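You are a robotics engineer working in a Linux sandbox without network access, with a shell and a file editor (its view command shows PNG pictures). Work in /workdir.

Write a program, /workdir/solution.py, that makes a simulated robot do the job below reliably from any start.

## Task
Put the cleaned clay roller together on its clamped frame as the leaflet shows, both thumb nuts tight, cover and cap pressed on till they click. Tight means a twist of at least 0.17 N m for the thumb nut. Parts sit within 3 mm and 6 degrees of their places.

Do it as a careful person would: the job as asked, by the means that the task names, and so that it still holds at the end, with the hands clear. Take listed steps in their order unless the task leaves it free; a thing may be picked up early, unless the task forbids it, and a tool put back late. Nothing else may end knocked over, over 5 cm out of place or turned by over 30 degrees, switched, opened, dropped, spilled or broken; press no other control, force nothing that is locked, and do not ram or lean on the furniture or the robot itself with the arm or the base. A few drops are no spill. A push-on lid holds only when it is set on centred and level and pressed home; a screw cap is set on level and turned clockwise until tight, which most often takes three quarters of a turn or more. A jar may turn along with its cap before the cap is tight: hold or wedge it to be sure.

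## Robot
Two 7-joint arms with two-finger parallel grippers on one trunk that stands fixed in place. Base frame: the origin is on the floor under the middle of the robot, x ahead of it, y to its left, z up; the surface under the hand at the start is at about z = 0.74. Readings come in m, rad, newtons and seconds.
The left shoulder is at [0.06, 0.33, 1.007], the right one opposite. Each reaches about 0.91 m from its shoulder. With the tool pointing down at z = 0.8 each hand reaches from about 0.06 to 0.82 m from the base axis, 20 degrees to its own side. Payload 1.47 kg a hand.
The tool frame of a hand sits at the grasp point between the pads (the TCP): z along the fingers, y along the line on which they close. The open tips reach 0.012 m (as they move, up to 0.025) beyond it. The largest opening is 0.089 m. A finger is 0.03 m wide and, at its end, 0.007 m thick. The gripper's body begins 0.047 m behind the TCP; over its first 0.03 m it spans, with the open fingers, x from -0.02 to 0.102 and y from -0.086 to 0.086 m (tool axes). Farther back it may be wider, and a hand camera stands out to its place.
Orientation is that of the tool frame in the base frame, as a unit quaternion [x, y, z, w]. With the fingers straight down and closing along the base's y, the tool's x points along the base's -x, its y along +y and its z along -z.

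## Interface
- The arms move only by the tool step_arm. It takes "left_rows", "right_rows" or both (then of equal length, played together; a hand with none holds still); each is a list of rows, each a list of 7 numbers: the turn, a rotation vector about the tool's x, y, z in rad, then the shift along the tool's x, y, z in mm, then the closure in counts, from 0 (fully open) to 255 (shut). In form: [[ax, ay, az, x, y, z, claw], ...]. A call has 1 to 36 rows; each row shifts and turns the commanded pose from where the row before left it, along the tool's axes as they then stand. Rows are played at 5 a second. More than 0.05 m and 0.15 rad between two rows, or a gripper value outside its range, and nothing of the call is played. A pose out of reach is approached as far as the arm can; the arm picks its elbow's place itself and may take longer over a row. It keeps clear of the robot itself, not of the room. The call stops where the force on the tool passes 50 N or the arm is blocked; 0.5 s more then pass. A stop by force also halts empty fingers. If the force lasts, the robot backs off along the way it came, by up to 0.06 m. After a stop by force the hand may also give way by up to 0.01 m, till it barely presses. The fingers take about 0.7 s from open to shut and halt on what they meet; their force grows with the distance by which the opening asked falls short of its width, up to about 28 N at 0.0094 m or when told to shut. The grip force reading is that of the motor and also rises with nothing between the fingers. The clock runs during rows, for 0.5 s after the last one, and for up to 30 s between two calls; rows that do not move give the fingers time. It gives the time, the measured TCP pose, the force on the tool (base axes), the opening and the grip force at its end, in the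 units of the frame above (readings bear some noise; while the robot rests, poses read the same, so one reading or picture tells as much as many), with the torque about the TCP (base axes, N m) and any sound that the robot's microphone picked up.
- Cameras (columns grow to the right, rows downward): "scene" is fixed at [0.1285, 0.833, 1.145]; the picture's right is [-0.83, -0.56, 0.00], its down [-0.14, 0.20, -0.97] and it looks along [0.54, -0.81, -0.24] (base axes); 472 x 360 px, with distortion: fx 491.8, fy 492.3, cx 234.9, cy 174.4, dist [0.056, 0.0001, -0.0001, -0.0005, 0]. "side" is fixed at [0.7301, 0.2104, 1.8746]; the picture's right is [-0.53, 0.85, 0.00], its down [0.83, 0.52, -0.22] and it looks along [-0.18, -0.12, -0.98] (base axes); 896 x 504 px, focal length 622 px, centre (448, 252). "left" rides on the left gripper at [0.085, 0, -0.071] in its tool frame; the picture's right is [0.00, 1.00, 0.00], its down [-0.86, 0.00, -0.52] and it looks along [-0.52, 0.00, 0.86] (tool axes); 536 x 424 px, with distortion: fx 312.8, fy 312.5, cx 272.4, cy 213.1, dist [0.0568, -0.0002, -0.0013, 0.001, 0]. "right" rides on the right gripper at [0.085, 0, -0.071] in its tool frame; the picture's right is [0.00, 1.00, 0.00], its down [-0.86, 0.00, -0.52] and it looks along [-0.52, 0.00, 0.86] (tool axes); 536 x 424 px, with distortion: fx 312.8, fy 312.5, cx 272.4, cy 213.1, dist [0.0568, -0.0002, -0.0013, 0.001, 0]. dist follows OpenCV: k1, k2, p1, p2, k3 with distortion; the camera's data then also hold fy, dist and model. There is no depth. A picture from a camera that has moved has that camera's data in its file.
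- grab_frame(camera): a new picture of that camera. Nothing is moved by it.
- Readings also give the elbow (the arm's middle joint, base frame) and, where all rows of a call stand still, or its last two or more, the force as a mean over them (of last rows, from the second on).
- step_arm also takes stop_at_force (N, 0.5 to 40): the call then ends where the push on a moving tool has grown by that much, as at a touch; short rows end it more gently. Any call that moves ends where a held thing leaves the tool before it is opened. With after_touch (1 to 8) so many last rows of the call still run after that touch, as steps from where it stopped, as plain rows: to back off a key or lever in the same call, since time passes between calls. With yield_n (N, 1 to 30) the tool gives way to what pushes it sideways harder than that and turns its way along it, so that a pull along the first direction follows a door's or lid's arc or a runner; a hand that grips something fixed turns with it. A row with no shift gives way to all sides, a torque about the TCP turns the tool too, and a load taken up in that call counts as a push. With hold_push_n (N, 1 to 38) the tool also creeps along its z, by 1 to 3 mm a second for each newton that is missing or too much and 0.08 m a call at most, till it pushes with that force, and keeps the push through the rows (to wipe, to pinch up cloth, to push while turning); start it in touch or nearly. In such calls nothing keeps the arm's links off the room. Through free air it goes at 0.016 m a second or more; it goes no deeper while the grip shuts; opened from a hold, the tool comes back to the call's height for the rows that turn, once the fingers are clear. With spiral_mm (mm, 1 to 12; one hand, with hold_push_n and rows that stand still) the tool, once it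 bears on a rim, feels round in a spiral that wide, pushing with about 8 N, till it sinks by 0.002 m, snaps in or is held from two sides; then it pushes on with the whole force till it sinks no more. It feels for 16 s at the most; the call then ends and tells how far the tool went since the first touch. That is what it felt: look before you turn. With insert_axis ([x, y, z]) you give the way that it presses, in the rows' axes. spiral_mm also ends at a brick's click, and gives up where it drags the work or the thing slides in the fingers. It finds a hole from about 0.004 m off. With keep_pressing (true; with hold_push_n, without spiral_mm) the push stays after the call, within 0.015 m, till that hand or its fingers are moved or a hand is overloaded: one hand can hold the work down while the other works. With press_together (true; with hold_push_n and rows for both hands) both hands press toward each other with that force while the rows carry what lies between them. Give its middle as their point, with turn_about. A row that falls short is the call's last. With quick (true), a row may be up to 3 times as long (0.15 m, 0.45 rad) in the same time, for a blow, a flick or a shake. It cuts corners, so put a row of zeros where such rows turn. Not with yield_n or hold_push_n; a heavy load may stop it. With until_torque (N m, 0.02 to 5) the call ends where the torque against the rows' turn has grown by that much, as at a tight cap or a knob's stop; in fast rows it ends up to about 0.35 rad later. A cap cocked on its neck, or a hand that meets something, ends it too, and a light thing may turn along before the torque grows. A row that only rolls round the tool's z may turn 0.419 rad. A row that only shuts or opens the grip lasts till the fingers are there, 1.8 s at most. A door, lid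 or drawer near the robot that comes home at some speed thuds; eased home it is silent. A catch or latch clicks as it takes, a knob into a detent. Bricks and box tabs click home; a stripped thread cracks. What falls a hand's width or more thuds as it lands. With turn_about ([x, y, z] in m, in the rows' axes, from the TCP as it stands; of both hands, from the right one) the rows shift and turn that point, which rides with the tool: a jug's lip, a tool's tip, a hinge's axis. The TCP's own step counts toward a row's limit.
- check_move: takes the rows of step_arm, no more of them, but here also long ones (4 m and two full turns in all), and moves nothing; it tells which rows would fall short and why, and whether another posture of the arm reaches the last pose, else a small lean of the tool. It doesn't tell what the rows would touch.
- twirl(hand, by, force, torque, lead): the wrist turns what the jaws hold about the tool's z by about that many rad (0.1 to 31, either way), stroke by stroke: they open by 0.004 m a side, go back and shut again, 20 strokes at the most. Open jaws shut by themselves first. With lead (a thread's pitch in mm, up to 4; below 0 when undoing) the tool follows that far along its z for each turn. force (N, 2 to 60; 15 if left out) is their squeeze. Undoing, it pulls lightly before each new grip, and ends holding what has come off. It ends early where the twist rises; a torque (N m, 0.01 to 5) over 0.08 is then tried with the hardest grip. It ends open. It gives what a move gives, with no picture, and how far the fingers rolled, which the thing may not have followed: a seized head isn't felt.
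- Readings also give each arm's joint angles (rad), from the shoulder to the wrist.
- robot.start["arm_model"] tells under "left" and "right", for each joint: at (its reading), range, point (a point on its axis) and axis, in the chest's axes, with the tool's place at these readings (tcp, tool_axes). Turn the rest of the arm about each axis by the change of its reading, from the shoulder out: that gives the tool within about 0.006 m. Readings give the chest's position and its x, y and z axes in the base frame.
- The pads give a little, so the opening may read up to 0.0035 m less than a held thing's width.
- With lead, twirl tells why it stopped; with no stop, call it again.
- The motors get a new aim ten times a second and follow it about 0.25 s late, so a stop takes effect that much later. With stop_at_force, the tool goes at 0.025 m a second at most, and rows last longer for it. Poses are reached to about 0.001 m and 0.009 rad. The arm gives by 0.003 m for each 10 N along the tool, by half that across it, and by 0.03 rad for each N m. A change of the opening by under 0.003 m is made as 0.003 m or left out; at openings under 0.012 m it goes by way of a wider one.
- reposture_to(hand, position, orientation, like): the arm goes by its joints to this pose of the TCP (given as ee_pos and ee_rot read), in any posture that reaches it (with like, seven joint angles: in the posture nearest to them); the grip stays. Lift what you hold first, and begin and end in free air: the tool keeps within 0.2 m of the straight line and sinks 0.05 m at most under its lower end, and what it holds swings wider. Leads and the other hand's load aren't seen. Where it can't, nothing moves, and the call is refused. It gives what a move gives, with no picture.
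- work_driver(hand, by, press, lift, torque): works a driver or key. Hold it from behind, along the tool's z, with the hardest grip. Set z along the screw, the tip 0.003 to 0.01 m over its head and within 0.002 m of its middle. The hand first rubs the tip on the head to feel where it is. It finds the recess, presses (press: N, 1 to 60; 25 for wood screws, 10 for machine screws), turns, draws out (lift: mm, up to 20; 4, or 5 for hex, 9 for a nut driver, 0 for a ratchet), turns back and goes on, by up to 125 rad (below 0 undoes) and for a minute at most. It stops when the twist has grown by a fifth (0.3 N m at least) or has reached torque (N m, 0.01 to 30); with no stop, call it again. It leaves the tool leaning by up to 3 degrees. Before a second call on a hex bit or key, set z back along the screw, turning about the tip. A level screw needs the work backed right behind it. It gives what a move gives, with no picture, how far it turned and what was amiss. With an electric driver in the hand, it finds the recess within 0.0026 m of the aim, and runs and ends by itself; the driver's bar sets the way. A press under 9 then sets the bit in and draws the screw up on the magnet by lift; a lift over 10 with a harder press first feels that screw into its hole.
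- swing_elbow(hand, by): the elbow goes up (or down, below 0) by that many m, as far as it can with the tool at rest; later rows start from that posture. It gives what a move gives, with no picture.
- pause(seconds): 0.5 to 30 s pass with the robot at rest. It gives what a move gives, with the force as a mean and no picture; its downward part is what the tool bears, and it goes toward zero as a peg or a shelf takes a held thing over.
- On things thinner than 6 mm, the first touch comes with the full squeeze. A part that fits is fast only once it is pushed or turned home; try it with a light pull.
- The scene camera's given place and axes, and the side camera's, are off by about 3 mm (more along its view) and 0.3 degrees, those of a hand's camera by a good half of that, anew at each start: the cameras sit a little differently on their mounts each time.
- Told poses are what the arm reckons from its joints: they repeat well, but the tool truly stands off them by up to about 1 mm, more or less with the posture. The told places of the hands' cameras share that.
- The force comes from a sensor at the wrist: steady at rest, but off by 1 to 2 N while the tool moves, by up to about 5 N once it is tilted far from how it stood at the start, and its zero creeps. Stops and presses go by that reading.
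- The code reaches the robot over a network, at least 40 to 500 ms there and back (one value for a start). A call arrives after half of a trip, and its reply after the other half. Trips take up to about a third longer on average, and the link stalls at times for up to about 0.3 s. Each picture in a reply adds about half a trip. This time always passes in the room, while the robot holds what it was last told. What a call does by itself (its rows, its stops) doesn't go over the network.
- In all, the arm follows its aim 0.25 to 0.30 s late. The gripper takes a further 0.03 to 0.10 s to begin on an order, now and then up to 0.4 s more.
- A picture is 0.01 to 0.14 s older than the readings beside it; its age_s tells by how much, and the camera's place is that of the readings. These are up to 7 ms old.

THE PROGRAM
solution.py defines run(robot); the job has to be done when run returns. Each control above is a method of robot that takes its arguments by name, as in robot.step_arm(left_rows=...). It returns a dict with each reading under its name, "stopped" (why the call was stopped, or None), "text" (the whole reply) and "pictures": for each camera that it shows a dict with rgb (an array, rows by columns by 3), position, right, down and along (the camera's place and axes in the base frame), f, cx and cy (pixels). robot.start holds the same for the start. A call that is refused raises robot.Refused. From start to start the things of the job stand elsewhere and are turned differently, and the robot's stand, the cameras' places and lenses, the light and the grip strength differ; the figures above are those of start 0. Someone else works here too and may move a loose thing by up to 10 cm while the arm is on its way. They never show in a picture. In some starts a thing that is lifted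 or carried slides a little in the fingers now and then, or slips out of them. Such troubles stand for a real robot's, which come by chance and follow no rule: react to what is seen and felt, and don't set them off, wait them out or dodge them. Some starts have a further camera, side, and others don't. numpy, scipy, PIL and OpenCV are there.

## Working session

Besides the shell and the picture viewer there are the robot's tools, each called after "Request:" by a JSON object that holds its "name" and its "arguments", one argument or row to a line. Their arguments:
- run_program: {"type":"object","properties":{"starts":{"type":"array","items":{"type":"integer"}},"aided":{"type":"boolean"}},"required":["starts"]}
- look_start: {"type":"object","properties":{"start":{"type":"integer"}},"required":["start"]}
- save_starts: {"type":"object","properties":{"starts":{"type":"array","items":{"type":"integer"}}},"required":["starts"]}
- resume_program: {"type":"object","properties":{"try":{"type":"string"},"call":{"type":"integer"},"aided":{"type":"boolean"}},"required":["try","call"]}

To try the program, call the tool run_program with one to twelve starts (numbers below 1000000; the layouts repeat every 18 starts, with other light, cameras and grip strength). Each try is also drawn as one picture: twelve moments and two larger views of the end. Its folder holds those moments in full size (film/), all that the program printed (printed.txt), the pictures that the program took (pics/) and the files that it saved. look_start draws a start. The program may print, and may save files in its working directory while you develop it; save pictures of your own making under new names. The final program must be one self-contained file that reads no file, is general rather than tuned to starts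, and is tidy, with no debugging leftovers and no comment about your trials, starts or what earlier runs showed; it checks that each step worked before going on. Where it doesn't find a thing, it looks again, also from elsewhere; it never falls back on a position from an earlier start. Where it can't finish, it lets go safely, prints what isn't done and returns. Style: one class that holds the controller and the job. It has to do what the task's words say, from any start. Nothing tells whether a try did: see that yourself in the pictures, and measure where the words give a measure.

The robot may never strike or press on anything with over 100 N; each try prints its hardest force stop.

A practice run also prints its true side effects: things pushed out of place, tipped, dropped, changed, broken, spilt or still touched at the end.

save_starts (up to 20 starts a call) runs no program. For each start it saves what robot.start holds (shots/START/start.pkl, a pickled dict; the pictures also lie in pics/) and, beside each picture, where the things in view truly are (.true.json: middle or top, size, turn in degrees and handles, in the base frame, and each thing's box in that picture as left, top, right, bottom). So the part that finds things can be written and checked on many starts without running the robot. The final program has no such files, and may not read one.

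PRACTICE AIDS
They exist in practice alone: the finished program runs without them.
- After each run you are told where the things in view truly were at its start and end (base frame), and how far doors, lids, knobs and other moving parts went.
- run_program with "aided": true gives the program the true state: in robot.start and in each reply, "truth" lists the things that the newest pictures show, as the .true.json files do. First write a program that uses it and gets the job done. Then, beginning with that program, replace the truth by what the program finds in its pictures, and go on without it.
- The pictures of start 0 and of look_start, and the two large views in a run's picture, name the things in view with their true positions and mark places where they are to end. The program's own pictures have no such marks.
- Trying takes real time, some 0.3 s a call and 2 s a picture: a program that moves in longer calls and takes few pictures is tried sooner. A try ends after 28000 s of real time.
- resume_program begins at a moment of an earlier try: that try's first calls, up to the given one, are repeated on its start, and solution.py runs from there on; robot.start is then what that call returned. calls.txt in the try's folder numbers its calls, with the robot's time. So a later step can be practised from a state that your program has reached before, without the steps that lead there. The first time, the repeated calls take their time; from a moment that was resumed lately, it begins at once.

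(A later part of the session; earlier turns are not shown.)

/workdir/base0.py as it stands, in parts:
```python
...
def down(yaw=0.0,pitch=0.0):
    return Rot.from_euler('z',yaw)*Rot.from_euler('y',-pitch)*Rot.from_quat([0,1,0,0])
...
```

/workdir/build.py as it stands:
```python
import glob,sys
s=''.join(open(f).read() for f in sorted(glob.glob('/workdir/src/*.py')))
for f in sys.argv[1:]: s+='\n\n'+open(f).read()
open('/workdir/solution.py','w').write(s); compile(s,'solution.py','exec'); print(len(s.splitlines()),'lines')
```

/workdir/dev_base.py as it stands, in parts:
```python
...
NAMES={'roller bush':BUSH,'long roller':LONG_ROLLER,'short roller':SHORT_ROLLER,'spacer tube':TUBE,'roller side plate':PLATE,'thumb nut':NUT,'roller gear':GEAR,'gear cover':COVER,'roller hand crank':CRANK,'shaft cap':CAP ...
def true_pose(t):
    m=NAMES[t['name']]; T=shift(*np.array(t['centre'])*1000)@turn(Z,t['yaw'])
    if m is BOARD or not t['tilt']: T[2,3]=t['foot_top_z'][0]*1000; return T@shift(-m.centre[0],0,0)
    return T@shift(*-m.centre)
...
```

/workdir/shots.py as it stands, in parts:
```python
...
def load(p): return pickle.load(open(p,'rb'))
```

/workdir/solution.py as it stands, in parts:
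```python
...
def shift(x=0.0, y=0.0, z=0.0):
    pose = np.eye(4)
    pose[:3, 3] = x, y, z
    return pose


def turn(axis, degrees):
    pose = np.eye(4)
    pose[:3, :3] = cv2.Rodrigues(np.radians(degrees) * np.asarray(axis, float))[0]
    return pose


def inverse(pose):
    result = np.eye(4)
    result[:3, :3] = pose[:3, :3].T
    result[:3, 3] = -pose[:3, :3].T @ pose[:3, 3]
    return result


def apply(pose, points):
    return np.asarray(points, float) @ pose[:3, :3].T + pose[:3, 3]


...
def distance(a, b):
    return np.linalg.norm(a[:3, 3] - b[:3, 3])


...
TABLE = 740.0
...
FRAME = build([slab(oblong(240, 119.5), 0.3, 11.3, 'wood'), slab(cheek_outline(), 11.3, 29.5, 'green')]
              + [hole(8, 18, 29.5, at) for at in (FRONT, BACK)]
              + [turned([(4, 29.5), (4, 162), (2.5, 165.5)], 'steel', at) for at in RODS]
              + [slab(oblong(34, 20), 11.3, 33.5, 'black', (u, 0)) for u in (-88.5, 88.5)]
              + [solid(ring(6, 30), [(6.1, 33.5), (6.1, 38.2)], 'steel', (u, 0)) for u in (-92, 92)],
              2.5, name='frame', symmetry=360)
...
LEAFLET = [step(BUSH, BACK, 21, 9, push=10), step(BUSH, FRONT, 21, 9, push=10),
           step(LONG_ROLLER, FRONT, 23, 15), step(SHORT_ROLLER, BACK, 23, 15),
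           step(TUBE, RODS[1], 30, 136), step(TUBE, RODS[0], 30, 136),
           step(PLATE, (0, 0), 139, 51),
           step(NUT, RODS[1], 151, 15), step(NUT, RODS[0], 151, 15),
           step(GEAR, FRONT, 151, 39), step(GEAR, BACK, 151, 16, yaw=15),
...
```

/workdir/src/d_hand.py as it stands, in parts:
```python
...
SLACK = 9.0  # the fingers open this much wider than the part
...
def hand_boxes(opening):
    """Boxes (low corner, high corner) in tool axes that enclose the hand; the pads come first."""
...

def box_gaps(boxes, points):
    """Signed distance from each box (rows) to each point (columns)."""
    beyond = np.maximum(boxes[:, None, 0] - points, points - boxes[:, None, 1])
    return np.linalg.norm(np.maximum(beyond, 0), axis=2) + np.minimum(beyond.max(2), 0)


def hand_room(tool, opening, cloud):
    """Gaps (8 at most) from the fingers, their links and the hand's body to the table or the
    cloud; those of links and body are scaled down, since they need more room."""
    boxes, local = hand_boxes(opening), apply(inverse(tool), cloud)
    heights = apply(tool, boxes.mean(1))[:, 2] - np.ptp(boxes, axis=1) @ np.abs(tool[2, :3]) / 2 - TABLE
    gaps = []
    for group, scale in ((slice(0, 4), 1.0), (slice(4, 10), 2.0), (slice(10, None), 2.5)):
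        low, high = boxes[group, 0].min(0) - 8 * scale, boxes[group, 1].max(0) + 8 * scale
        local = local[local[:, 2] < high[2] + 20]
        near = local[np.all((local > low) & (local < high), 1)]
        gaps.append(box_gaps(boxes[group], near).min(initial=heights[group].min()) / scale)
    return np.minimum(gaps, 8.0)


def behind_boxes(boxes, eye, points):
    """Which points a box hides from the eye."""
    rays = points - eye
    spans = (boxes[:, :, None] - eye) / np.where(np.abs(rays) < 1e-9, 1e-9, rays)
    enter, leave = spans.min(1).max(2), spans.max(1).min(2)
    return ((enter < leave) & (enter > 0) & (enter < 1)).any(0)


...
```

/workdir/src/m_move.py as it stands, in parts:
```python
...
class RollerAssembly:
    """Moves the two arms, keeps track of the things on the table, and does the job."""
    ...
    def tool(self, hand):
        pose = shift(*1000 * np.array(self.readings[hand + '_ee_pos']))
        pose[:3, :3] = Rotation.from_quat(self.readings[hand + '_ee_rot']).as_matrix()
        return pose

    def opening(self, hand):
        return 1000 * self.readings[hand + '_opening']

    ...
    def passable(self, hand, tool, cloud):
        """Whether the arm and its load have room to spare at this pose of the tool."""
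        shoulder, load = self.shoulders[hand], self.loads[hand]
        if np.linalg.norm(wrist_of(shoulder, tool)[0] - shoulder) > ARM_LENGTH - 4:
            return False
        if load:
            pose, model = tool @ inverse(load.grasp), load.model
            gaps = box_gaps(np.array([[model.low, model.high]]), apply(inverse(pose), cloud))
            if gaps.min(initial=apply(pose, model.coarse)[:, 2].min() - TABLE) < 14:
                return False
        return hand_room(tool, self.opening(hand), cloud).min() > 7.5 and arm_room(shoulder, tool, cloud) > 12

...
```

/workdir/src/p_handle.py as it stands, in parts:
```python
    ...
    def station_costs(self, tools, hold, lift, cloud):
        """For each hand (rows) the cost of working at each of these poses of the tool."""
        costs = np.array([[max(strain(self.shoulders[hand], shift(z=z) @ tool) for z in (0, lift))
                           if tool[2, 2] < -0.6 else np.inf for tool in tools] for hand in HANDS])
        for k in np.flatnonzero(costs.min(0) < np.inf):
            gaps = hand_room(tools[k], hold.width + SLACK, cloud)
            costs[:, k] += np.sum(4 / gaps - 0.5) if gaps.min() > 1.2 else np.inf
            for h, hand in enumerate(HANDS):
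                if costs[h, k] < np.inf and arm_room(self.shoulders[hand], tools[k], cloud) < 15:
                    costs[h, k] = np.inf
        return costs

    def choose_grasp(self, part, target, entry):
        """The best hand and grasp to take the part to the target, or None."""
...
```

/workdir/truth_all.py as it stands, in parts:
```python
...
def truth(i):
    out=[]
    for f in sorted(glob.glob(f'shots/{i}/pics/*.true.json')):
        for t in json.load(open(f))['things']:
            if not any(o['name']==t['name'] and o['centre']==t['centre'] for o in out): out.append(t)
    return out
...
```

```bash
cd /workdir && python3 - <<'EOF'
s=open('src/d_hand.py').read()
a=s.index('def hand_room('); b=s.index('def behind_boxes(')
s=s[:a]+'''def hand_room(tool, opening, cloud, least):
    """Gaps (8 at most) from the fingers, their links and the hand's body to the table or the cloud,
    or None if one is under the least. Links and body need more room, so theirs are scaled down."""
    boxes, gaps = hand_boxes(opening), []
    middles, halves = apply(tool, boxes.mean(1)), np.ptp(boxes, axis=1) @ np.abs(tool[:3, :3]).T / 2
    for group, scale in ((slice(0, 4), 1.0), (slice(4, 10), 2.0), (slice(10, None), 2.5)):
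        low, high = (middles - halves)[group].min(0), (middles + halves)[group].max(0)
        near = cropped(cloud, low - 8 * scale, high + 8 * scale)
        near = cropped(apply(inverse(tool), near), boxes[group, 0].min(0) - 8 * scale,
                       boxes[group, 1].max(0) + 8 * scale)
        gaps.append(box_gaps(boxes[group], near).min(initial=low[2] - TABLE) / scale)
        if gaps[-1] < least:
            return None
    return np.minimum(gaps, 8.0)


'''+s[b:]
s=s.replace('''def box_gaps(''','''def cropped(points, low, high):
    for axis in (2, 0, 1):
        points = points.compress((points[:, axis] > low[axis]) & (points[:, axis] < high[axis]), 0)
    return points


def box_gaps(''')
s=s.replace('''    beyond = np.maximum(boxes[:, None, 0] - points, points - boxes[:, None, 1])
    return np.linalg.norm(np.maximum(beyond, 0), axis=2) + np.minimum(beyond.max(2), 0)''','''    x, y, z = (np.maximum(boxes[:, :1, k] - points[:, k], points[:, k] - boxes[:, 1:, k]) for k in range(3))
    outside = np.sqrt(np.maximum(x, 0) ** 2 + np.maximum(y, 0) ** 2 + np.maximum(z, 0) ** 2)
    return outside + np.minimum(np.maximum(np.maximum(x, y), z), 0)''')
open('src/d_hand.py','w').write(s)
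s=open('src/m_move.py').read()
s=s.replace("hand_room(tool, self.opening(hand), cloud).min() > 7.5","hand_room(tool, self.opening(hand), cloud, 7.5) is not None")
open('src/m_move.py','w').write(s)
s=open('src/p_handle.py').read()
s=s.replace("hold.width + SLACK, cloud)\n            costs[:, k] += np.sum(4 / gaps - 0.5) if gaps.min() > 1.2 else np.inf","hold.width + SLACK, cloud, 1.2)\n            costs[:, k] += np.inf if gaps is None else np.sum(4 / gaps - 0.5)")
open('src/p_handle.py','w').write(s)
EOF
cat > plantest.py <<'EOF'
import os,time,sys; os.chdir('/tmp')
exec(open('/workdir/solution.py').read())
sys.path.insert(0,'/workdir'); os.chdir('/workdir')
from truth_all import truth; import json
F=json.load(open('frames.json'))
for i in map(int,sys.argv[1:]):
    job=RollerAssembly(Record(start=pickle.load(open(f'shots/{i}/start.pkl','rb'))))
    job.things=[Record(model=NAMES[t['name']],pose=true_pose(t),state='loose') for t in truth(i) if t['name'] in NAMES]
    fr=np.array(F[str(i)]); fr=shift(fr[0,3],fr[1,3],740)@turn(Z,-90); job.things.append(Record(model=FRAME,pose=fr,state='fixed')); out=[]; t0=time.time()
    for st in LEAFLET:
        seat=fr@st.seat; c=[t for t in job.things if t.model is st.model and t.state=='loose']
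        if not c: out.append('-'); job.things.append(Record(model=st.model,pose=seat,state='fitted')); continue
        part=min(c,key=lambda t:distance(t.pose,seat)); plan=job.choose_grasp(part,seat,st.entry)
        out.append(st.model.name.split()[-1][:4]+(f':{plan.hand[0]}{plan.cost:.1f}'+(f'p{plan.hold.pitch}' if plan.hold.pitch else '') if plan else ':NONE'))
        part.pose=seat; part.state='fitted'
    print(i,' '.join(out),round(time.time()-t0))
EOF
python3 build.py dev_base.py dev_aided.py && export OMP_NUM_THREADS=1 && (python3 plantest.py 0 1 2 3 4 5 6 7 8 > /tmp/a.txt & python3 plantest.py 9 10 11 12 13 14 15 16 17 > /tmp/b.txt; wait; cat /tmp/a.txt /tmp/b.txt)
```

```text
983 lines
0 bush:l6.1p30 bush:l5.3p15 roll:l0.3 roll:l2.2 tube:l0.4 tube:l0.3 plat:r4.0p-15 nut:l0.6 nut:l0.5 gear:l0.6 gear:r0.9 cove:r0.3 cran:r3.2 cap:r1.2 11
1 bush:r6.7p30 bush:l5.4p15 roll:l0.3 roll:l2.8p15 tube:l0.3 tube:l0.3 plat:l5.5p-15 nut:l0.5 nut:r1.8p-15 gear:l0.6 gear:r2.0 cove:l1.6 cran:r2.7 cap:l1.2 12
2 bush:l2.9 bush:r5.2p30 roll:l0.7p-15 roll:l4.7p-15 tube:l0.8p-15 tube:l0.8p-15 plat:r5.3p-30 nut:l0.5 nut:l0.5 gear:r1.9p-15 gear:r2.1p-15 cove:l0.4 cran:l2.5 cap:r2.7p-15 11
3 bush:r4.3p-15 bush:r5.0p30 roll:l0.7p-15 roll:l4.7p-15 tube:l0.9p-15 tube:l0.8p-15 plat:r2.3 nut:l3.8p-30 nut:l1.7 gear:r0.6 gear:r1.2 cove:r0.3 cran:r2.5 cap:r1.2 17
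4 bush:l2.2 bush:l5.1p15 roll:l0.3 roll:l2.2 tube:l0.4 tube:l0.3 plat:r0.5 nut:l0.5 nut:l0.5 gear:r0.6 gear:r0.9 cove:l0.3 cran:r2.5 cap:l1.2 11
5 bush:l2.2 bush:l4.9p15 roll:l0.3 roll:r2.2p-15 tube:l0.3 tube:l0.3 plat:r0.2 nut:l0.5 nut:l0.5 gear:l0.6 gear:r0.9 cove:r2.6 cran:r2.5 cap:r1.2 11
6 bush:l3.5p15 bush:l4.8p15 roll:l0.3 roll:l2.8 tube:l0.3 tube:l0.3 plat:r1.1 nut:l0.5 nut:r0.5 gear:l0.6 gear:l0.9 cove:r0.3 cran:r2.5 cap:l1.2 12
7 bush:l2.3 bush:l4.8p15 roll:l0.3 roll:r1.6p15 tube:l0.3 tube:l0.3 plat:r1.5 nut:l0.5 nut:r0.5 gear:r0.6 gear:r0.9 cove:r0.3 cran:l2.5 cap:l1.2 12
8 bush:r2.6 bush:l5.3p15 roll:l0.3 roll:l2.8p15 tube:l0.3 tube:l0.3 plat:r1.2p-15 nut:l3.6 nut:l1.8p-15 gear:l0.6 gear:l0.9 cove:l0.3 cran:r2.5 cap:l1.8 13
9 bush:l4.6 bush:l4.9p15 roll:l0.3 roll:l1.6p15 tube:l0.3 tube:l0.3 plat:r1.1 nut:r1.2 nut:l0.5 gear:l0.6 gear:l0.9 cove:l0.6 cran:l2.5 cap:l1.2 14
10 bush:r2.2 bush:l5.2p15 roll:l0.4 roll:l3.5 tube:l0.8p-15 tube:l0.3 plat:r1.4p-15 nut:l1.8p-15 nut:l0.5 gear:r1.0 gear:l2.1p-15 cove:r1.1 cran:r2.9 cap:NONE 11
11 bush:l3.6p-15 bush:NONE roll:l0.3 roll:l2.2 tube:l0.5 tube:l0.3 plat:r4.1p-30 nut:l0.5 nut:l0.5 gear:l1.9p-15 gear:l0.9 cove:l0.5 cran:l2.5 cap:l1.3 8
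12 bush:l2.2 bush:l4.8p15 roll:l0.3 roll:r1.6p15 tube:l0.3 tube:l0.3 plat:r3.0 nut:r0.5 nut:r0.7 gear:r1.1 gear:l0.9 cove:l0.4 cran:l2.5 cap:l1.2 12
13 bush:l2.2 bush:r5.1p30 roll:l0.3 roll:l2.0p15 tube:l0.3 tube:l0.3 plat:r1.6p-15 nut:l1.8p-15 nut:l0.6 gear:l0.6 gear:l0.9 cove:l0.4 cran:r3.8 cap:l1.2 11
14 bush:l3.5p-15 bush:r5.1p30 roll:l0.7p-15 roll:l3.5 tube:l0.8p-15 tube:l0.8p-15 plat:r5.4p-30 nut:l1.1 nut:l0.5 gear:l0.6 gear:l1.6 cove:r1.3p-15 cran:l2.6 cap:l1.2 14
15 bush:l4.8 bush:l4.9p15 roll:l0.7p-15 roll:l4.8 tube:l0.8p-15 tube:l0.3 plat:r2.7 nut:r1.8p-15 nut:l0.5 gear:r0.6 gear:r0.9 cove:r0.3 cran:r2.7 cap:r1.2 13
16 bush:r2.2 bush:r5.3p30 roll:r0.7p-15 roll:r1.8p15 tube:r2.8p-15 tube:l0.8p-15 plat:r1.0p-15 nut:r1.8p-15 nut:r0.5 gear:r0.6 gear:r0.9 cove:r0.5 cran:r2.5 cap:r1.2 10
17 bush:l3.2p15 bush:r5.1p30 roll:l0.3 roll:l2.7 tube:l0.8p-15 tube:l0.3 plat:r5.4p-30 nut:l1.2 nut:l0.5 gear:r1.9p-15 gear:l2.1p-15 cove:NONE cran:l2.5 cap:l1.2 14
```

Request:
{"name": "run_program", "arguments": {
  "starts": [9],
  "aided": true
}}

```text
start 9: the program ran to its end; ended at 1100 s after 449 calls; force stops 0; side effects: none; picture: runs/009_start9/film.png
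truly, at the start (base frame, m): roller bush middle [0.618, 0.149, 0.748], turned -142.0 degrees; long roller middle [0.461, 0.291, 0.83], turned -66.0 degrees; roller gear middle [0.338, 0.025, 0.748], turned -166.0 degrees; roller bush middle [0.485, 0.177, 0.748], turned 119.0 degrees; short roller middle [0.434, 0.352, 0.818], turned -66.0 degrees; roller gear middle [0.43, -0.121, 0.748], turned 28.0 degrees; spacer tube middle [0.407, 0.414, 0.815], turned -66.0 degrees; spacer tube middle [0.315, 0.373, 0.815], turned -66.0 degrees; roller side plate middle [0.686, -0.285, 0.746], turned 176.0 degrees; roller hand crank middle [0.325, -0.206, 0.761], turned 104.0 degrees; thumb nut middle [0.421, -0.203, 0.748], turned -118.0 degrees; thumb nut middle [0.401, 0.057, 0.748], turned 109.0 degrees; gear cover middle [0.608, 0.033, 0.75], turned 59.0 degrees; shaft cap middle [0.574, 0.235, 0.748], turned 83.0 degrees; roller parts board middle [0.389, 0.33, 0.76], turned -66.0 degrees; cheek rest middle [0.56, -0.235, 0.746], turned -90.0 degrees
truly, at the end (base frame, m): roller bush middle [0.483, -0.007, 0.77], turned -29.0 degrees; long roller middle [0.483, -0.007, 0.847], turned -90.0 degrees; roller gear middle [0.508, -0.007, 0.899], turned -77.0 degrees; roller bush middle [0.508, -0.007, 0.769], turned -115.0 degrees; short roller middle [0.508, -0.007, 0.835], turned -171.0 degrees; roller gear middle [0.483, -0.007, 0.899], turned -178.0 degrees; spacer tube middle [0.482, 0.102, 0.824], turned 166.0 degrees; spacer tube middle [0.508, 0.048, 0.824], turned -166.0 degrees; roller side plate middle [0.496, 0.044, 0.885], turned -90.0 degrees; roller hand crank middle [0.483, -0.034, 0.933], turned -90.0 degrees; thumb nut middle [0.482, 0.102,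 0.899], turned -116.0 degrees; thumb nut middle [0.508, 0.048, 0.899], turned 166.0 degrees; gear cover middle [0.496, -0.007, 0.901], turned -89.0 degrees; shaft cap middle [0.483, -0.007, 0.93], turned -179.0 degrees; wrapped clay bar middle [0.385, -0.66, 0.749], turned -82.0 degrees; candle packet middle [0.495, -0.66, 0.749], turned -100.0 degrees
```

```bash
cd /workdir && grep -v -E "snap|^#[0-9]+  (left|right)_rows=[0-9]+ t=" runs/009_start9/log.txt | cut -c1-420 | sed 's/insert_axis=[^t]*//' | head -230
```

```text
#4 reposture_to  t=13.5 [ 429.9  620.1 1059.8] F [-0.1, 0.2, -0.1] T [-0.02, -0.01, -0.01] w 88.8 q [-17, -2, -21, 104, -1, 78, 1]
#8 reposture_to  t=26.5 [ 429.9 -620.  1059.6] F [-0.1, 0.0, -0.1] T [0.01, -0.01, 0.0] w 88.8 q [-36, -2, -2, 104, 0, 78, 0]
frame 0.6930419957126439 [495.78  44.26 739.39] -89.90349080735888
left 0.7207612868246079 [495.65  44.42 739.18] -89.95884104939033
right 0.7144607090701985 [496.14  43.74 738.94] -90.04731370561676
===== bush
plan left 4.26 pitch 0 [ 5.  0. 25.] yaw -61 60 2.5 s
   refine bush 0.69 [485.76 177.08 740.44] [0.76 0.08 0.44] 119.0 0.0
   refine bush 0.7 [485.83 176.97 740.62] [ 0.07 -0.11  0.19] 119.0 0.0
#45  left_rows=10 stop_at_force=7.0 t=94.2 [483.7 181.1 779.5] F [0.0, 0.1, 0.1] T [-0.02, -0.01, 0.0] w 28.3
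   inhand 0.68 [-0.1  -0.12  0.05] [-0.03 -0.36  0.  ]
   inhand 0.65 [-0.08 -0.21  0.04] [ 0.03 -0.18  0.  ]
   frame 0.72 [ 0.24 -0.17  0.18] -89.92
#57  left_rows=9 stop_at_force=7.0 t=116.2 [506.  -11.  800.9] F [0.2, 0.0, 0.4] T [0.01, -0.03, -0.01] w 19.2 | stopped in row 6 (left hand): the force on the tool changed by as much as was asked; the commanded pose now lies on the row's line, as far along as the tool got
#58  left_rows=5 stop_at_force=7.0 t=117.6 [506.1 -11.  800.8] F [-0.1, 0.5, 0.6] T [-0.04, -0.01, -0.01] w 19.2 | stopped in row 3 (left hand): the force on the tool changed by as much as was asked; the commanded pose now lies on the row's line, as far along as the tool got
#59  left_rows=5 stop_at_force=7.0 t=118.9 [505.9 -10.8 800.7] F [0.1, 0.5, -0.4] T [-0.06, 0.02, -0.01] w 19.2 | stopped in row 3 (left hand): the force on the tool changed by as much as was asked; the commanded pose now lies on the row's line, as far along as the tool got
#60  left_rows=5 stop_at_force=7.0 t=120.3 [505.9 -10.8 800.7] F [-0.2, 0.4, 0.4] T [-0.04, 0.0, -0.01] w 19.2 | stopped in row 3 (left hand): the force on the tool changed by as much as was asked; the commanded pose now lies on the row's line, as far along as the tool got
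   at [51.32 12.46 22.28] yaw -30.3 lean 0.3 dF [0.  0.5 0.5]
#61  left_rows=12 hold_push_n=10 t=123.4 [506.  -10.9 800.7] F [-4.2, 3.6, 9.2] T [0.08, 0.06, -0.01] w 19.2
   at [51.31 12.59 22.29] yaw -30.3 lean 0.3 dF [-4.   3.7  9.3]
   at [51.21 12.59 22.29] yaw -30.3 lean 0.3 dF [-2.5  2.2  5.7]
   TRUE roller bush [-104.53  122.4     0.5 ] yaw -52.1 lean 0.1 tilt 0
   TRUE roller bush [52.26 12.14 21.66] yaw -30.1 lean 0.1 tilt 0
   seen 0.75 [50.83 13.17 22.83] yaw -30.3 lean 0.3
===== bush
plan left 4.87 pitch 15 [-6.47  0.   24.14] yaw 68 -180 5.2 s
   refine bush 0.8 [618.81 149.72 740.01] [0.81 0.72 0.01] -142.0 0.0
   refine bush 0.75 [618.86 149.99 740.55] [0.04 0.27 0.54] -142.0 0.0
#74  left_rows=10 stop_at_force=7.0 t=148.1 [621.1 156.  777.9] F [-0.1, -0.8, 0.3] T [0.12, -0.04, -0.01] w 29.6
   inhand 0.71 [-1.   -0.02  0.07] [ 0.32 -0.62 -0.01]
   inhand 0.69 [-0.92  0.3   0.07] [ 0.32 -0.17  0.05]
   frame 0.6 [0.33 0.01 0.42] -89.9
#88  left_rows=9 stop_at_force=7.0 t=177.7 [476.8  -7.2 806.1] F [-0.3, 0.8, -0.3] T [-0.1, -0.01, -0.03] w 19.2 | stopped in row 4 (left hand): the force on the tool changed by as much as was asked; the commanded pose now lies on the row's line, as far along as the tool got
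#89  left_rows=8 stop_at_force=7.0 t=179.1 [476.9  -7.2 806.2] F [0.0, 0.9, -0.1] T [-0.09, 0.01, -0.02] w 19.2 | stopped in row 4 (left hand): the force on the tool changed by as much as was asked; the commanded pose now lies on the row's line, as far along as the tool got
#90  left_rows=8 stop_at_force=7.0 t=180.5 [477.1  -7.2 805.8] F [0.0, 0.4, -0.2] T [-0.07, 0.0, -0.02] w 19.2 | stopped in row 4 (left hand): the force on the tool changed by as much as was asked; the commanded pose now lies on the row's line, as far along as the tool got
#91  left_rows=7 stop_at_force=7.0 t=182.3 [476.9  -6.4 798.4] F [-0.9, 0.5, 0.5] T [-0.1, 0.03, -0.03] w 19.2 | stopped in row 6 (left hand): the force on the tool changed by as much as was asked; the commanded pose now lies on the row's line, as far along as the tool got
   at [ 50.47 -12.74  22.43] yaw 59.8 lean 0.3 dF [-0.6  0.1  0.8]
#92  left_rows=12 hold_push_n=10 t=185.4 [477.   -6.5 798.3] F [-3.8, 3.6, 8.8] T [-0.05, 0.14, -0.05] w 19.2
   at [ 50.57 -12.64  22.33] yaw 59.8 lean 0.3 dF [-3.5  3.2  9.1]
   at [ 50.57 -12.74  22.43] yaw 59.8 lean 0.3 dF [-1.8  1.6  5.2]
   TRUE roller bush [ 51.22 -12.86  21.66] yaw 58.9 lean 0.1 tilt 0
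   TRUE roller bush [52.26 12.14 21.66] yaw -30.1 lean 0.1 tilt 0
   seen 0.76 [ 50.84 -12.81  22.46] yaw 59.8 lean 0.3
===== long roller
plan left 0.34 pitch 0 [-0.    0.   18.96] yaw 114 90 0.2 s
   refine long roller 0.71 [461.32 291.19 745.82] [ 0.32  0.19 -0.18] -65.0 0.1
   refine long roller 0.72 [461.48 290.97 745.7 ] [ 0.16 -0.22 -0.11] -65.2 0.1
#107  left_rows=10 stop_at_force=7.0 t=217.3 [460.9 290.9 869.7] F [-0.4, 0.1, -0.1] T [-0.03, -0.05, -0.02] w 32.4
   inhand 0.81 [ 0.05 -0.39  0.1 ] [-0.22  0.03 -0.66]
   inhand 0.77 [ 0.07 -0.36  0.  ] [-0.21 -0.   -1.1 ]
   frame 0.61 [ 0.41 -0.29 -0.08] -89.89
#117  left_rows=10 stop_at_force=7.0 t=234.6 [483.7  -7.4 887.1] F [-0.2, 0.4, -2.1] T [-0.08, -0.02, 0.0] w 22.0 | stopped in row 9 (left hand): the force on the tool changed by as much as was asked; the commanded pose now lies on the row's line, as far along as the tool got
#118  left_rows=5 stop_at_force=7.0 t=236.0 [483.7  -7.5 887.1] F [-0.2, 0.2, -2.5] T [-0.08, -0.06, -0.01] w 22.0 | stopped in row 4 (left hand): the force on the tool changed by as much as was asked; the commanded pose now lies on the row's line, as far along as the tool got
#119  left_rows=5 stop_at_force=7.0 t=237.5 [483.6  -7.8 887.1] F [-0.2, 0.4, -2.3] T [-0.03, -0.03, -0.01] w 22.0 | stopped in row 4 (left hand): the force on the tool changed by as much as was asked; the commanded pose now lies on the row's line, as far along as the tool got
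#120  left_rows=5 stop_at_force=7.0 t=238.9 [483.6  -7.7 887.1] F [-0.1, -0.1, -2.4] T [-0.05, -0.05, 0.0] w 22.0 | stopped in row 4 (left hand): the force on the tool changed by as much as was asked; the commanded pose now lies on the row's line, as far along as the tool got
   at [ 51.65 -11.73  23.76] yaw 0.1 lean 0.3 dF [ 0.2 -0.1  0.8]
   at [ 51.75 -11.63  23.76] yaw 0.1 lean 0.3 dF [-0.1  0.3  0.3]
   TRUE long roller [ 51.22 -12.86  23.66] yaw -1.1 lean 0.1 tilt 0
   seen 0.76 [ 51.4  -11.79  23.33] yaw -0.9 lean 0.1
===== short roller
plan left 1.97 pitch 15 [-8.96  0.   14.12] yaw 114 0 0.6 s
   refine short roller 0.68 [434.49 352.08 745.76] [ 0.49  0.08 -0.24] -64.5 0.1
   refine short roller 0.71 [434.59 351.79 745.72] [ 0.1  -0.29 -0.03] -64.7 0.1
#134  left_rows=10 stop_at_force=7.0 t=260.0 [430.8 359.9 865.4] F [-0.2, 0.1, 0.0] T [-0.02, -0.04, 0.0] w 32.4
   inhand 0.82 [ 1.18 -0.35 -0.42] [-0.19  1.22  0.69]
   inhand 0.74 [ 0.99 -0.3  -0.37] [-0.18  1.09  0.5 ]
   frame 0.74 [-0.53  0.09 -0.02] -89.88
#146  left_rows=11 stop_at_force=7.0 t=282.7 [516.9  -6.7 882.3] F [-0.8, -0.2, -2.0] T [0.07, -0.08, -0.02] w 22.0 | stopped in row 10 (left hand): the force on the tool changed by as much as was asked; the commanded pose now lies on the row's line, as far along as the tool got
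#147  left_rows=5 stop_at_force=7.0 t=284.2 [517.   -6.9 882.3] F [-0.4, -0.1, -2.3] T [0.01, -0.11, -0.01] w 22.0 | stopped in row 4 (left hand): the force on the tool changed by as much as was asked; the commanded pose now lies on the row's line, as far along as the tool got
#148  left_rows=5 stop_at_force=7.0 t=285.7 [517.   -6.9 882.3] F [-0.5, -0.2, -2.4] T [0.04, -0.12, -0.02] w 22.0 | stopped in row 4 (left hand): the force on the tool changed by as much as was asked; the commanded pose now lies on the row's line, as far along as the tool got
#149  left_rows=5 stop_at_force=7.0 t=287.2 [517.1  -7.  882.3] F [-0.3, -0.1, -2.4] T [0.02, -0.08, -0.01] w 22.0 | stopped in row 4 (left hand): the force on the tool changed by as much as was asked; the commanded pose now lies on the row's line, as far along as the tool got
   at [51.29 12.57 23.26] yaw -90.3 lean 0.1 dF [ 0.2 -0.1  0.5]
   at [51.39 12.57 23.26] yaw -90.3 lean 0.1 dF [-0.1 -0.1  0. ]
   TRUE short roller [51.26 13.14 23.66] yaw -92.1 lean 0.1 tilt 0
   seen 0.71 [51.07 12.91 23.33] yaw -90.5 lean 0.2
===== spacer tube
plan left 0.33 pitch 0 [-0.    0.   18.99] yaw -6 -105 0.2 s
   refine spacer tube 0.89 [315.46 373.09 760.73] [ 0.46  0.09 -0.27] -66.0 0.2
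   refine spacer tube 0.84 [315.31 373.11 760.86] [-0.16  0.02  0.14] -66.0 0.2
#164  left_rows=10 stop_at_force=7.0 t=310.3 [316.1 373.  877.8] F [-0.7, 0.5, 0.1] T [-0.08, -0.12, 0.0] w 25.2
   inhand 0.73 [-1.02 -0.32 -0.01] [-0.25  0.31 -0.  ]
   inhand 0.84 [-1.06 -0.26  0.03] [-0.25  0.29  0.  ]
   frame 0.73 [ 0.2   0.41 -0.03] -90.02
#175  left_rows=36 stop_at_force=7.0 t=336.8 [508.   47.9 896.4] F [-1.4, -3.1, 0.6] T [-0.05, -0.07, -0.01] w 15.6
#176  left_rows=11 stop_at_force=7.0 t=339.1 [508.2  47.7 886.7] F [-0.9, -1.4, 0.5] T [-0.04, -0.03, 0.01] w 15.6 | stopped in row 8 (left hand): the force on the tool changed by as much as was asked; the commanded pose now lies on the row's line, as far along as the tool got
#177  left_rows=5 stop_at_force=7.0 t=340.6 [508.2  47.7 886.7] F [-0.6, -0.8, 0.4] T [-0.04, -0.05, 0.01] w 15.6 | stopped in row 4 (left hand): the force on the tool changed by as much as was asked; the commanded pose now lies on the row's line, as far along as the tool got
#178  left_rows=5 stop_at_force=7.0 t=342.1 [508.3  47.6 886.7] F [-0.8, -0.1, 0.6] T [-0.04, -0.05, 0.0] w 15.6 | stopped in row 4 (left hand): the force on the tool changed by as much as was asked; the commanded pose now lies on the row's line, as far along as the tool got
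#179  left_rows=5 stop_at_force=7.0 t=343.6 [508.5  47.4 886.7] F [-0.6, 0.1, 0.6] T [0.0, -0.05, 0.0] w 15.6 | stopped in row 4 (left hand): the force on the tool changed by as much as was asked; the commanded pose now lies on the row's line, as far along as the tool got
   at [-4.   12.73 30.37] yaw -75.4 lean 0.2 dF [-0.3  0.2  0.8]
   at [-3.9  12.73 30.37] yaw -75.4 lean 0.2 dF [0.  0.4 0.4]
   TRUE spacer tube [-368.91  -89.15   21.29] yaw 23.9 lean 0.1 tilt 0
   TRUE spacer tube [-3.75 12.24 30.61] yaw -76.1 lean 0.1 tilt 0
   seen 0.89 [-5.04 13.01 30.56] yaw -75.4 lean 0.2
===== spacer tube
plan left 0.32 pitch 0 [-0.    0.   18.99] yaw 114 -15 0.1 s
   refine spacer tube 0.92 [406.82 413.75 761.11] [-0.18 -0.25  0.11] -66.0 0.3
   refine spacer tube 0.91 [406.84 413.52 761.18] [ 0.03 -0.23  0.07] -66.0 0.4
#195  left_rows=10 stop_at_force=7.0 t=373.4 [405.9 414.  878.5] F [-0.5, 0.2, 0.0] T [-0.04, -0.07, -0.01] w 25.6
   inhand 0.87 [ 0.32 -0.66 -0.08] [-0.35 -0.1   0.  ]
   inhand 0.82 [ 0.3  -0.54 -0.1 ] [-0.23 -0.02  0.  ]
   frame 0.74 [-0.33  0.29 -0.11] -89.76
#210  left_rows=36 stop_at_force=7.0 t=405.1 [482.3 102.8 897. ] F [-0.4, -0.1, -0.1] T [-0.02, -0.08, -0.01] w 15.6
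#211  left_rows=11 stop_at_force=7.0 t=407.5 [482.8 102.5 886.5] F [-0.5, -0.1, 0.6] T [-0.03, -0.06, -0.01] w 15.6 | stopped in row 8 (left hand): the force on the tool changed by as much as was asked; the commanded pose now lies on the row's line, as far along as the tool got
#212  left_rows=5 stop_at_force=7.0 t=409.0 [482.8 102.6 886.5] F [-0.5, -0.5, 0.5] T [-0.05, -0.09, -0.02] w 15.6 | stopped in row 4 (left hand): the force on the tool changed by as much as was asked; the commanded pose now lies on the row's line, as far along as the tool got
#213  left_rows=5 stop_at_force=7.0 t=410.4 [482.9 102.4 886.5] F [-0.4, -0.1, 0.2] T [-0.03, -0.06, -0.01] w 15.6 | stopped in row 4 (left hand): the force on the tool changed by as much as was asked; the commanded pose now lies on the row's line, as far along as the tool got
#214  left_rows=5 stop_at_force=7.0 t=411.9 [482.8 102.3 886.5] F [-0.7, -0.2, 0.1] T [0.0, -0.07, -0.02] w 15.6 | stopped in row 4 (left hand): the force on the tool changed by as much as was asked; the commanded pose now lies on the row's line, as far along as the tool got
   at [-58.56 -12.86  30.44] yaw -104.9 lean 0.2 dF [-0.4 -0.2  0.4]
   at [-58.56 -12.76  30.44] yaw -104.9 lean 0.2 dF [-0.2  0.   0.3]
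   TRUE spacer tube [-57.79 -13.67  30.56] yaw -104.1 lean 0.1 tilt 0
   TRUE spacer tube [-3.75 12.24 30.61] yaw -76.1 lean 0.1 tilt 0
   seen 0.9 [-58.51 -13.28  30.68] yaw -104.9 lean 0.3
===== side plate
plan right 1.12 pitch 0 [-0.    0.   18.94] yaw -4 90 0.2 s
   refine side plate 0.61 [ 685.66 -284.65  738.14] [-0.34  0.35 -1.86] 176.3 0.5
   refine side plate 0.59 [ 685.61 -284.57  738.59] [-0.04  0.09  0.45] 176.4 0.3
#228  right_rows=10 stop_at_force=7.0 t=435.6 [ 689.5 -284.5  763.6] F [-0.4, -0.3, 0.3] T [0.06, -0.07, 0.0] w 62.8
   inhand 0.59 [-0.6  -0.02 -0.58] [-0.13  0.07  0.24]
   inhand 0.74 [-0.52 -0.06 -0.9 ] [-0.24  0.31  0.07]
   frame 0.72 [-1.35  0.58 -0.26] -89.79
#239  right_rows=21 stop_at_force=7.0 t=456.7 [495.4  46.3 925.5] F [-1.7, 0.5, -2.8] T [0.03, -0.06, 0.04] w 54.0 | stopped in row 12 (right hand): the force on the tool changed by as much as was asked; the commanded pose now lies on the row's line, as far along as the tool got
#240  right_rows=11 stop_at_force=7.0 t=458.2 [495.5  46.4 926. ] F [-2.1, 0.3, -3.0] T [0.1, -0.04, 0.01] w 54.0 | stopped in row 4 (right hand): the force on the tool changed by as much as was asked; the commanded pose now lies on the row's line, as far along as the tool got
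#241  right_rows=12 stop_at_force=7.0 t=459.6 [495.5  46.6 926. ] F [-2.3, -0.6, -3.2] T [0.07, -0.09, -0.02] w 54.0 | stopped in row 4 (right hand): the force on the tool changed by as much as was asked; the commanded pose now lies on the row's line, as far along as the tool got
#242  right_rows=12 stop_at_force=7.0 t=461.0 [496.2  46.9 926.9] F [-0.8, -0.3, -2.1] T [0.04, -0.04, -0.01] w 54.0 | stopped in row 4 (right hand): the force on the tool changed by as much as was asked; the commanded pose now lies on the row's line, as far along as the tool got
   at [ -0.38   0.45 162.29] yaw -0.1 lean 0.1 dF [-0.7 -0.3  0.1]
#243  right_rows=3 hold_push_n=12 spiral_mm=3 t=464.5 [494.9  46.4 902.5] F [-0.7, -0.1, -1.6] T [0.04, -0.09, -0.01] w 54.0 | the right tool went since the first touch: [-0.0009, -0.0008, -0.0237] stopped in row 3 (right hand): it sank and bears again, or is held from two sides; the commanded pose is now the measured one
   at [ -0.    -0.55 137.88] yaw 0.4 lean 0.7 dF [-0.6 -0.1  0.6]
#244  right_rows=4 stop_at_force=7.0 t=466.0 [495.   46.6 902.6] F [-0.4, -0.1, -1.7] T [0.02, -0.05, 0.0] w 54.0 | stopped in row 4 (right hand): the force on the tool changed by as much as was asked; the commanded pose now lies on the row's line, as far along as the tool got
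#245  right_rows=5 stop_at_force=7.0 t=467.7 [494.9  46.7 902.6] F [-0.6, -0.1, -2.0] T [0.02, -0.08, 0.0] w 54.0 | stopped in row 5 (right hand): the force on the tool changed by as much as was asked; the commanded pose now lies on the row's line, as far along as the tool got
#246  right_rows=5 stop_at_force=7.0 t=469.4 [495.   46.7 902.6] F [-0.7, -0.1, -1.8] T [0.02, -0.11, -0.01] w 54.0 | stopped in row 5 (right hand): the force on the tool changed by as much as was asked; the commanded pose now lies on the row's line, as far along as the tool got
#247  right_rows=5 stop_at_force=7.0 t=471.1 [495.   46.8 902.6] F [-0.8, -0.3, -2.1] T [0.06, -0.11, -0.01] w 54.0 | stopped in row 5 (right hand): the force on the tool changed by as much as was asked; the commanded pose now lies on the row's line, as far along as the tool got
   at [ -0.41  -0.44 137.98] yaw 0.6 lean 0.7 dF [-0.7 -0.3  0.1]
   at [ -0.51  -0.44 137.98] yaw 0.6 lean 0.7 dF [-0.6 -0.1 -0.1]
   TRUE roller side plate [  0.13  -0.75 139.81] yaw -0.1 lean 0.1 tilt 1
   seen 0.71 [ -0.07  -0.2  138.68] yaw 0.5 lean 0.9
===== thumb nut
plan right 1.07 pitch 0 [-5.   0.  18.9] yaw -176 90 1.3 s
   refine thumb nut 0.68 [399.93  57.25 739.8 ] [-1.07  0.25 -0.2 ] 109.0 0.0
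   refine thumb nut 0.68 [400.24  57.18 739.49] [ 0.31 -0.07 -0.3 ] 109.0 0.1
#262  right_rows=10 stop_at_force=7.0 t=495.5 [395.2  57.1 768.3] F [-0.5, 0.0, 0.6] T [0.01, -0.08, -0.01] w 33.5
   inhand 0.74 [ 0.74  0.03 -0.06] [ 0.65 -0.12  0.  ]
   inhand 0.81 [ 0.74 -0.04 -0.04] [ 0.54 -0.07  0.  ]
   frame 0.68 [-1.55  0.18 -0.09] -89.97
#274  right_rows=11 stop_at_force=7.0 t=515.4 [508.   53.  928.6] F [-2.8, 0.0, -1.2] T [0.07, 0.02, -0.03] w 24.8 | stopped in row 6 (right hand): the force on the tool changed by as much as was asked; the commanded pose now lies on the row's line, as far along as the tool got
   at [ -3.89  12.14 159.07] yaw 105.0 lean 0.4 dF [-2.7  0.2 -1. ]
#275  right_rows=8 hold_push_n=6 t=517.7 [507.7  52.9 927.4] F [-4.9, -3.1, 5.3] T [-0.07, 0.06, -0.02] w 24.8
   at [ -3.75  11.89 157.88] yaw 105.1 lean 0.3 dF [-4.8 -2.9  5.5]
#276 twirl by=31 force=20 torque=0.24 lead=1.25 t=580.7 [507.8  47.8 923.6] F [-0.6, -0.3, 0.8] T [0.05, -0.09, 0.0] w 37.6 q [43, 25, -3, 91, 1, 65, 149] | fingers rolled: 19.199 strokes: 7
   at [ -8.25  13.68 154.05] yaw -95.3 lean 0.7 dF [-0.5 -0.1  1. ]
#277 twirl by=31 force=20 torque=0.24 lead=1.25 t=641.1 [508.1  47.7 919.5] F [-1.0, 0.1, 0.6] T [0.0, -0.15, 0.0] w 37.6 q [46, 25, -7, 92, 4, 64, 158] | fingers rolled: 15.882 strokes: 6
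   at [ -8.01  14.58 149.97] yaw -105.4 lean 0.8 dF [-0.9  0.3  0.8]
   TRUE thumb nut [247.13 -75.19   0.85] yaw -28.1 lean 0.1 tilt 0
   TRUE thumb nut [ -3.86  12.26 151.61] yaw -104.1 lean 0.1 tilt 0
   seen 0.63 [ -2.82  12.46 151.5 ] yaw 0.0 lean 0.1
===== thumb nut
plan left 0.5 pitch 0 [-0.   0.  18.9] yaw 62 90 0.7 s
#284 reposture_to  t=655.3 [ 429.8 -619.9 1059.8] F [-0.5, -0.2, 0.2] T [0.05, -0.07, -0.01] w 33.5 q [-30, -2, -8, 104, 0, 78, 0]
   refine thumb nut 0.8 [ 422.36 -202.81  740.1 ] [1.36 0.19 0.1 ] -118.0 0.0
   refine thumb nut 0.77 [ 422.35 -202.89  739.94] [-0.01 -0.07 -0.16] -118.0 0.0
#291  left_rows=10 stop_at_force=7.0 t=669.7 [ 422.5 -202.5  770.3] F [-0.2, -0.5, -0.2] T [0.05, -0.03, -0.02] w 33.5
   inhand 0.84 [ 0.19  0.01 -0.11] [-0.02  0.71  0.  ]
   inhand 0.82 [ 0.14 -0.01 -0.08] [0.01 0.63 0.  ]
   frame 0.73 [ 0.21  0.07 -0.02] -90.01
#304  left_rows=10 stop_at_force=7.0 t=691.7 [482.2 102.3 928. ] F [-0.7, -0.1, 0.7] T [0.06, -0.1, -0.03] w 24.1 | stopped in row 6 (left hand): the force on the tool changed by as much as was asked; the commanded pose now lies on the row's line, as far along as the tool got
#305  left_rows=7 stop_at_force=7.0 t=693.1 [482.2 102.3 928. ] F [-0.5, -0.1, 0.4] T [0.05, -0.1, -0.04] w 24.1 | stopped in row 4 (left hand): the force on the tool changed by as much as was asked; the commanded pose now lies on the row's line, as far along as the tool got
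#306  left_rows=7 stop_at_force=7.0 t=694.4 [482.3 102.2 927.9] F [-0.6, -0.2, 0.0] T [0.05, -0.09, -0.04] w 24.1 | stopped in row 4 (left hand): the force on the tool changed by as much as was asked; the commanded pose now lies on the row's line, as far along as the tool got
#307  left_rows=7 stop_at_force=7.0 t=695.8 [482.3 102.2 927.9] F [-0.7, 0.1, 0.5] T [0.01, -0.08, -0.04] w 24.1 | stopped in row 4 (left hand): the force on the tool changed by as much as was asked; the commanded pose now lies on the row's line, as far along as the tool got
   at [-58.21 -13.43 159.11] yaw -0.3 lean 0.2 dF [-0.4  0.6  1.5]
#308  left_rows=8 hold_push_n=6 t=698.1 [482.3 102.2 927.9] F [-3.0, 1.4, 5.7] T [0.03, -0.02, -0.05] w 24.1
   at [-58.21 -13.43 159.11] yaw -0.3 lean 0.2 dF [-2.7  1.9  6.7]
#309 twirl by=31 force=20 torque=0.24 lead=1.25 t=763.3 [481.6 102.8 924.1] F [-0.5, 0.0, -0.6] T [-0.02, -0.08, -0.03] w 37.2 q [0, 4, 29, 120, -3, 56, -174] | fingers rolled: 21.118 strokes: 7
   at [-58.72 -13.73 155.31] yaw 64.9 lean 0.8 dF [-0.2  0.5  0.4]
#310 twirl by=31 force=20 torque=0.24 lead=1.25 t=823.7 [482.1 102.7 921.5] F [-0.1, -0.5, -0.1] T [0.06, -0.01, -0.01] w 37.2 q [6, 4, 22, 120, -2, 55, -156] | fingers rolled: 15.359 strokes: 6
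   at [-58.3  -13.37 152.71] yaw 84.5 lean 0.8 dF [0.2 0.  0.9]
#311 twirl by=31 force=20 torque=0.24 lead=1.25 t=847.2 [482.4 102.2 920.7] F [-0.7, 0.0, -0.4] T [-0.04, -0.11, -0.02] w 36.8 q [12, 4, 17, 120, -1, 55, -30] | fingers rolled: 1.868 strokes: 3 stopped: the twist at the wrist rose to the torque asked for
   at [-57.57 -12.91 151.91] yaw -149.2 lean 1.1 dF [-0.4  0.5  0.6]
   TRUE thumb nut [-57.9  -13.65 151.56] yaw -26.1 lean 0.1 tilt 0
   TRUE thumb nut [ -3.86  12.26 151.61] yaw -104.1 lean 0.1 tilt 0
   seen 0.77 [-58.25 -12.83 151.59] yaw 0.0 lean 0.0
===== gear
plan left 0.56 pitch 0 [-0.  0. 22.] yaw -152 0 0.1 s
   refine gear 0.58 [ 431.1  -120.29  740.  ] [1.1  0.71 0.  ] 27.9 0.0
   refine gear 0.55 [ 430.92 -120.34  739.92] [-0.18 -0.05 -0.09] 27.9 0.0
#322  left_rows=10 stop_at_force=7.0 t=864.6 [ 431.1 -119.9  773.9] F [-0.4, -0.2, -0.2] T [0.01, -0.07, -0.03] w 26.8
   inhand 0.43 [-0.08  0.34 -0.01] [0.   0.49 1.66]
   inhand 0.54 [ 0.13  0.09 -0.03] [0.   0.7  0.46]
   frame 0.69 [-0.36  0.49  0.04] -89.77
#335  left_rows=17 stop_at_force=7.0 t=890.1 [483.6  -7.1 924.2] F [-0.4, 0.2, 0.3] T [-0.01, -0.04, -0.03] w 17.2 | stopped in row 16 (left hand): the force on the tool changed by as much as was asked; the commanded pose now lies on the row's line, as far along as the tool got
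#336  left_rows=5 stop_at_force=7.0 t=891.6 [483.7  -7.1 924.2] F [-0.4, 0.2, 0.2] T [-0.02, -0.05, -0.03] w 17.2 | stopped in row 5 (left hand): the force on the tool changed by as much as was asked; the commanded pose now lies on the row's line, as far along as the tool got
#337  left_rows=5 stop_at_force=7.0 t=893.1 [483.8  -7.2 924.2] F [-0.4, 0.2, -0.1] T [-0.04, -0.05, -0.04] w 17.2 | stopped in row 4 (left hand): the force on the tool changed by as much as was asked; the commanded pose now lies on the row's line, as far along as the tool got
#338  left_rows=5 stop_at_force=7.0 t=894.6 [483.8  -7.2 924.2] F [-0.3, 0.2, -0.1] T [-0.04, -0.03, -0.03] w 17.2 | stopped in row 4 (left hand): the force on the tool changed by as much as was asked; the commanded pose now lies on the row's line, as far along as the tool got
   at [ 51.17 -12.04 151.78] yaw -90.0 lean 0.3 dF [0.6 0.1 0. ]
   at [ 51.17 -11.94 151.78] yaw -90.0 lean 0.3 dF [ 0.4  0.2 -0.1]
   TRUE roller gear [  18.99 -157.81    0.66] yaw -76.1 lean 0.1 tilt 0
   TRUE roller gear [ 51.1  -11.83 151.66] yaw -91.1 lean 0.1 tilt 0
   seen 0.55 [ 51.02 -11.73 151.79] yaw -91.4 lean 0.2
===== gear
plan left 0.94 pitch 0 [-5.  0. 22.] yaw -91 0 0.3 s
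   refine gear 0.55 [338.56  25.07 739.94] [ 0.56  0.07 -0.06] -165.1 0.0
   refine gear 0.56 [338.57  25.08 739.81] [ 0.01  0.02 -0.13] -164.8 0.0
#350  left_rows=10 stop_at_force=7.0 t=913.4 [338.5  19.9 774.1] F [-0.6, -0.1, -0.1] T [-0.02, -0.09, -0.02] w 27.6
   inhand 0.43 [-0.36 -0.02 -0.08] [ 0.91 -0.22 -0.02]
   inhand 0.58 [-0.51 -0.05 -0.04] [ 0.53 -0.14 -0.42]
   frame 0.58 [-0.23  0.26  0.16] -89.84
#362  left_rows=11 stop_at_force=7.0 t=934.2 [513.7  -6.7 936.2] F [-0.5, -0.3, 0.6] T [0.03, -0.12, -0.03] w 17.9 | stopped in row 7 (left hand): the force on the tool changed by as much as was asked; the commanded pose now lies on the row's line, as far along as the tool got
#363  left_rows=9 stop_at_force=7.0 t=935.7 [513.6  -6.9 936.2] F [-0.3, -0.3, 0.7] T [0.05, -0.09, -0.02] w 17.9 | stopped in row 4 (left hand): the force on the tool changed by as much as was asked; the commanded pose now lies on the row's line, as far along as the tool got
#364  left_rows=9 stop_at_force=7.0 t=937.2 [513.9  -7.2 936.2] F [-0.5, 0.0, 0.4] T [0.02, -0.08, -0.03] w 17.9 | stopped in row 4 (left hand): the force on the tool changed by as much as was asked; the commanded pose now lies on the row's line, as far along as the tool got
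#365  left_rows=9 stop_at_force=7.0 t=938.8 [513.6  -7.  936.2] F [-0.5, -0.5, 0.6] T [0.09, -0.1, -0.03] w 17.9 | stopped in row 4 (left hand): the force on the tool changed by as much as was asked; the commanded pose now lies on the row's line, as far along as the tool got
   at [ 50.94  12.71 163.65] yaw 15.0 lean 0.4 dF [0.1 0.  0.8]
#366  left_rows=3 hold_push_n=12 spiral_mm=3 t=950.0 [512.2  -6.3 923.1] F [0.3, -0.6, 0.5] T [0.03, -0.09, -0.02] w 17.9 | the left tool went since the first touch: [-0.0017, 0.0009, -0.0128] stopped in row 3 (left hand): it sank and bears again, or is held from two sides; the commanded pose is now the measured one
   at [ 50.33  11.05 150.59] yaw 14.4 lean 0.2 dF [ 0.9 -0.1  0.7]
#367  left_rows=5 stop_at_force=7.0 t=951.7 [512.7  -6.5 923. ] F [-1.7, 1.1, 6.1] T [0.08, -0.01, -0.01] w 17.9
   at [ 50.54  11.61 150.48] yaw 14.4 lean 0.1 dF [-1.1  1.6  6.3]
   at [ 50.74  11.81 150.68] yaw 14.4 lean 0.1 dF [-1.   1.5  5.1]
   TRUE roller gear [ 51.14  12.17 151.66] yaw 9.9 lean 0.1 tilt 0
   TRUE roller gear [ 51.1  -12.83 151.66] yaw -86.1 lean 0.1 tilt 0
   seen 0.61 [ 50.5  12.  151. ] yaw 10.5 lean 0.1
===== cover
plan left 0.65 pitch 0 [-0.    0.   18.16] yaw -31 -180 0.5 s
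   refine cover 0.79 [608.1   34.06 738.79] [ 0.1   1.06 -1.21] 58.7 0.2
   refine cover 0.75 [608.02  34.02 738.83] [-0.08 -0.04  0.04] 58.9 0.3
#379  left_rows=10 stop_at_force=7.0 t=969.1 [608.1  33.8 771.1] F [-0.6, -0.1, -0.2] T [-0.01, -0.09, -0.01] w 46.8
   inhand 0.71 [-0.92 -0.09 -0.03] [1.13 0.06 0.51]
   inhand 0.75 [-0.39  0.06 -0.51] [ 0.23 -0.04  0.07]
   frame 0.65 [0.61 0.85 0.07] -89.85
#391  left_rows=13 stop_at_force=7.0 t=992.8 [496.1  -7.  922.9] F [-0.9, -0.1, 0.4] T [-0.02, -0.14, -0.02] w 37.2 | stopped in row 12 (left hand): the force on the tool changed by as much as was asked; the commanded pose now lies on the row's line, as far along as the tool got
#392  left_rows=5 stop_at_force=7.0 t=994.4 [496.3  -6.9 922.9] F [-0.9, -0.1, 0.2] T [0.02, -0.11, -0.01] w 37.2 | stopped in row 5 (left hand): the force on the tool changed by as much as was asked; the commanded pose now lies on the row's line, as far along as the tool got
#393  left_rows=5 stop_at_force=7.0 t=996.1 [496.4  -6.9 922.9] F [-1.0, 0.3, 0.8] T [-0.01, -0.11, -0.02] w 37.2 | stopped in row 5 (left hand): the force on the tool changed by as much as was asked; the commanded pose now lies on the row's line, as far along as the tool got
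#394  left_rows=5 stop_at_force=7.0 t=997.7 [496.4  -6.9 922.9] F [-0.8, 0.2, 0.6] T [0.0, -0.08, -0.03] w 37.2 | stopped in row 5 (left hand): the force on the tool changed by as much as was asked; the commanded pose now lies on the row's line, as far along as the tool got
   at [ 50.96   0.75 151.29] yaw 0.2 lean 0.3 dF [-0.1  0.2  1.1]
   at [ 50.57   3.07 143.99] yaw 0.5 lean 0.9 dF [-8.6 10.2 30.3]
```

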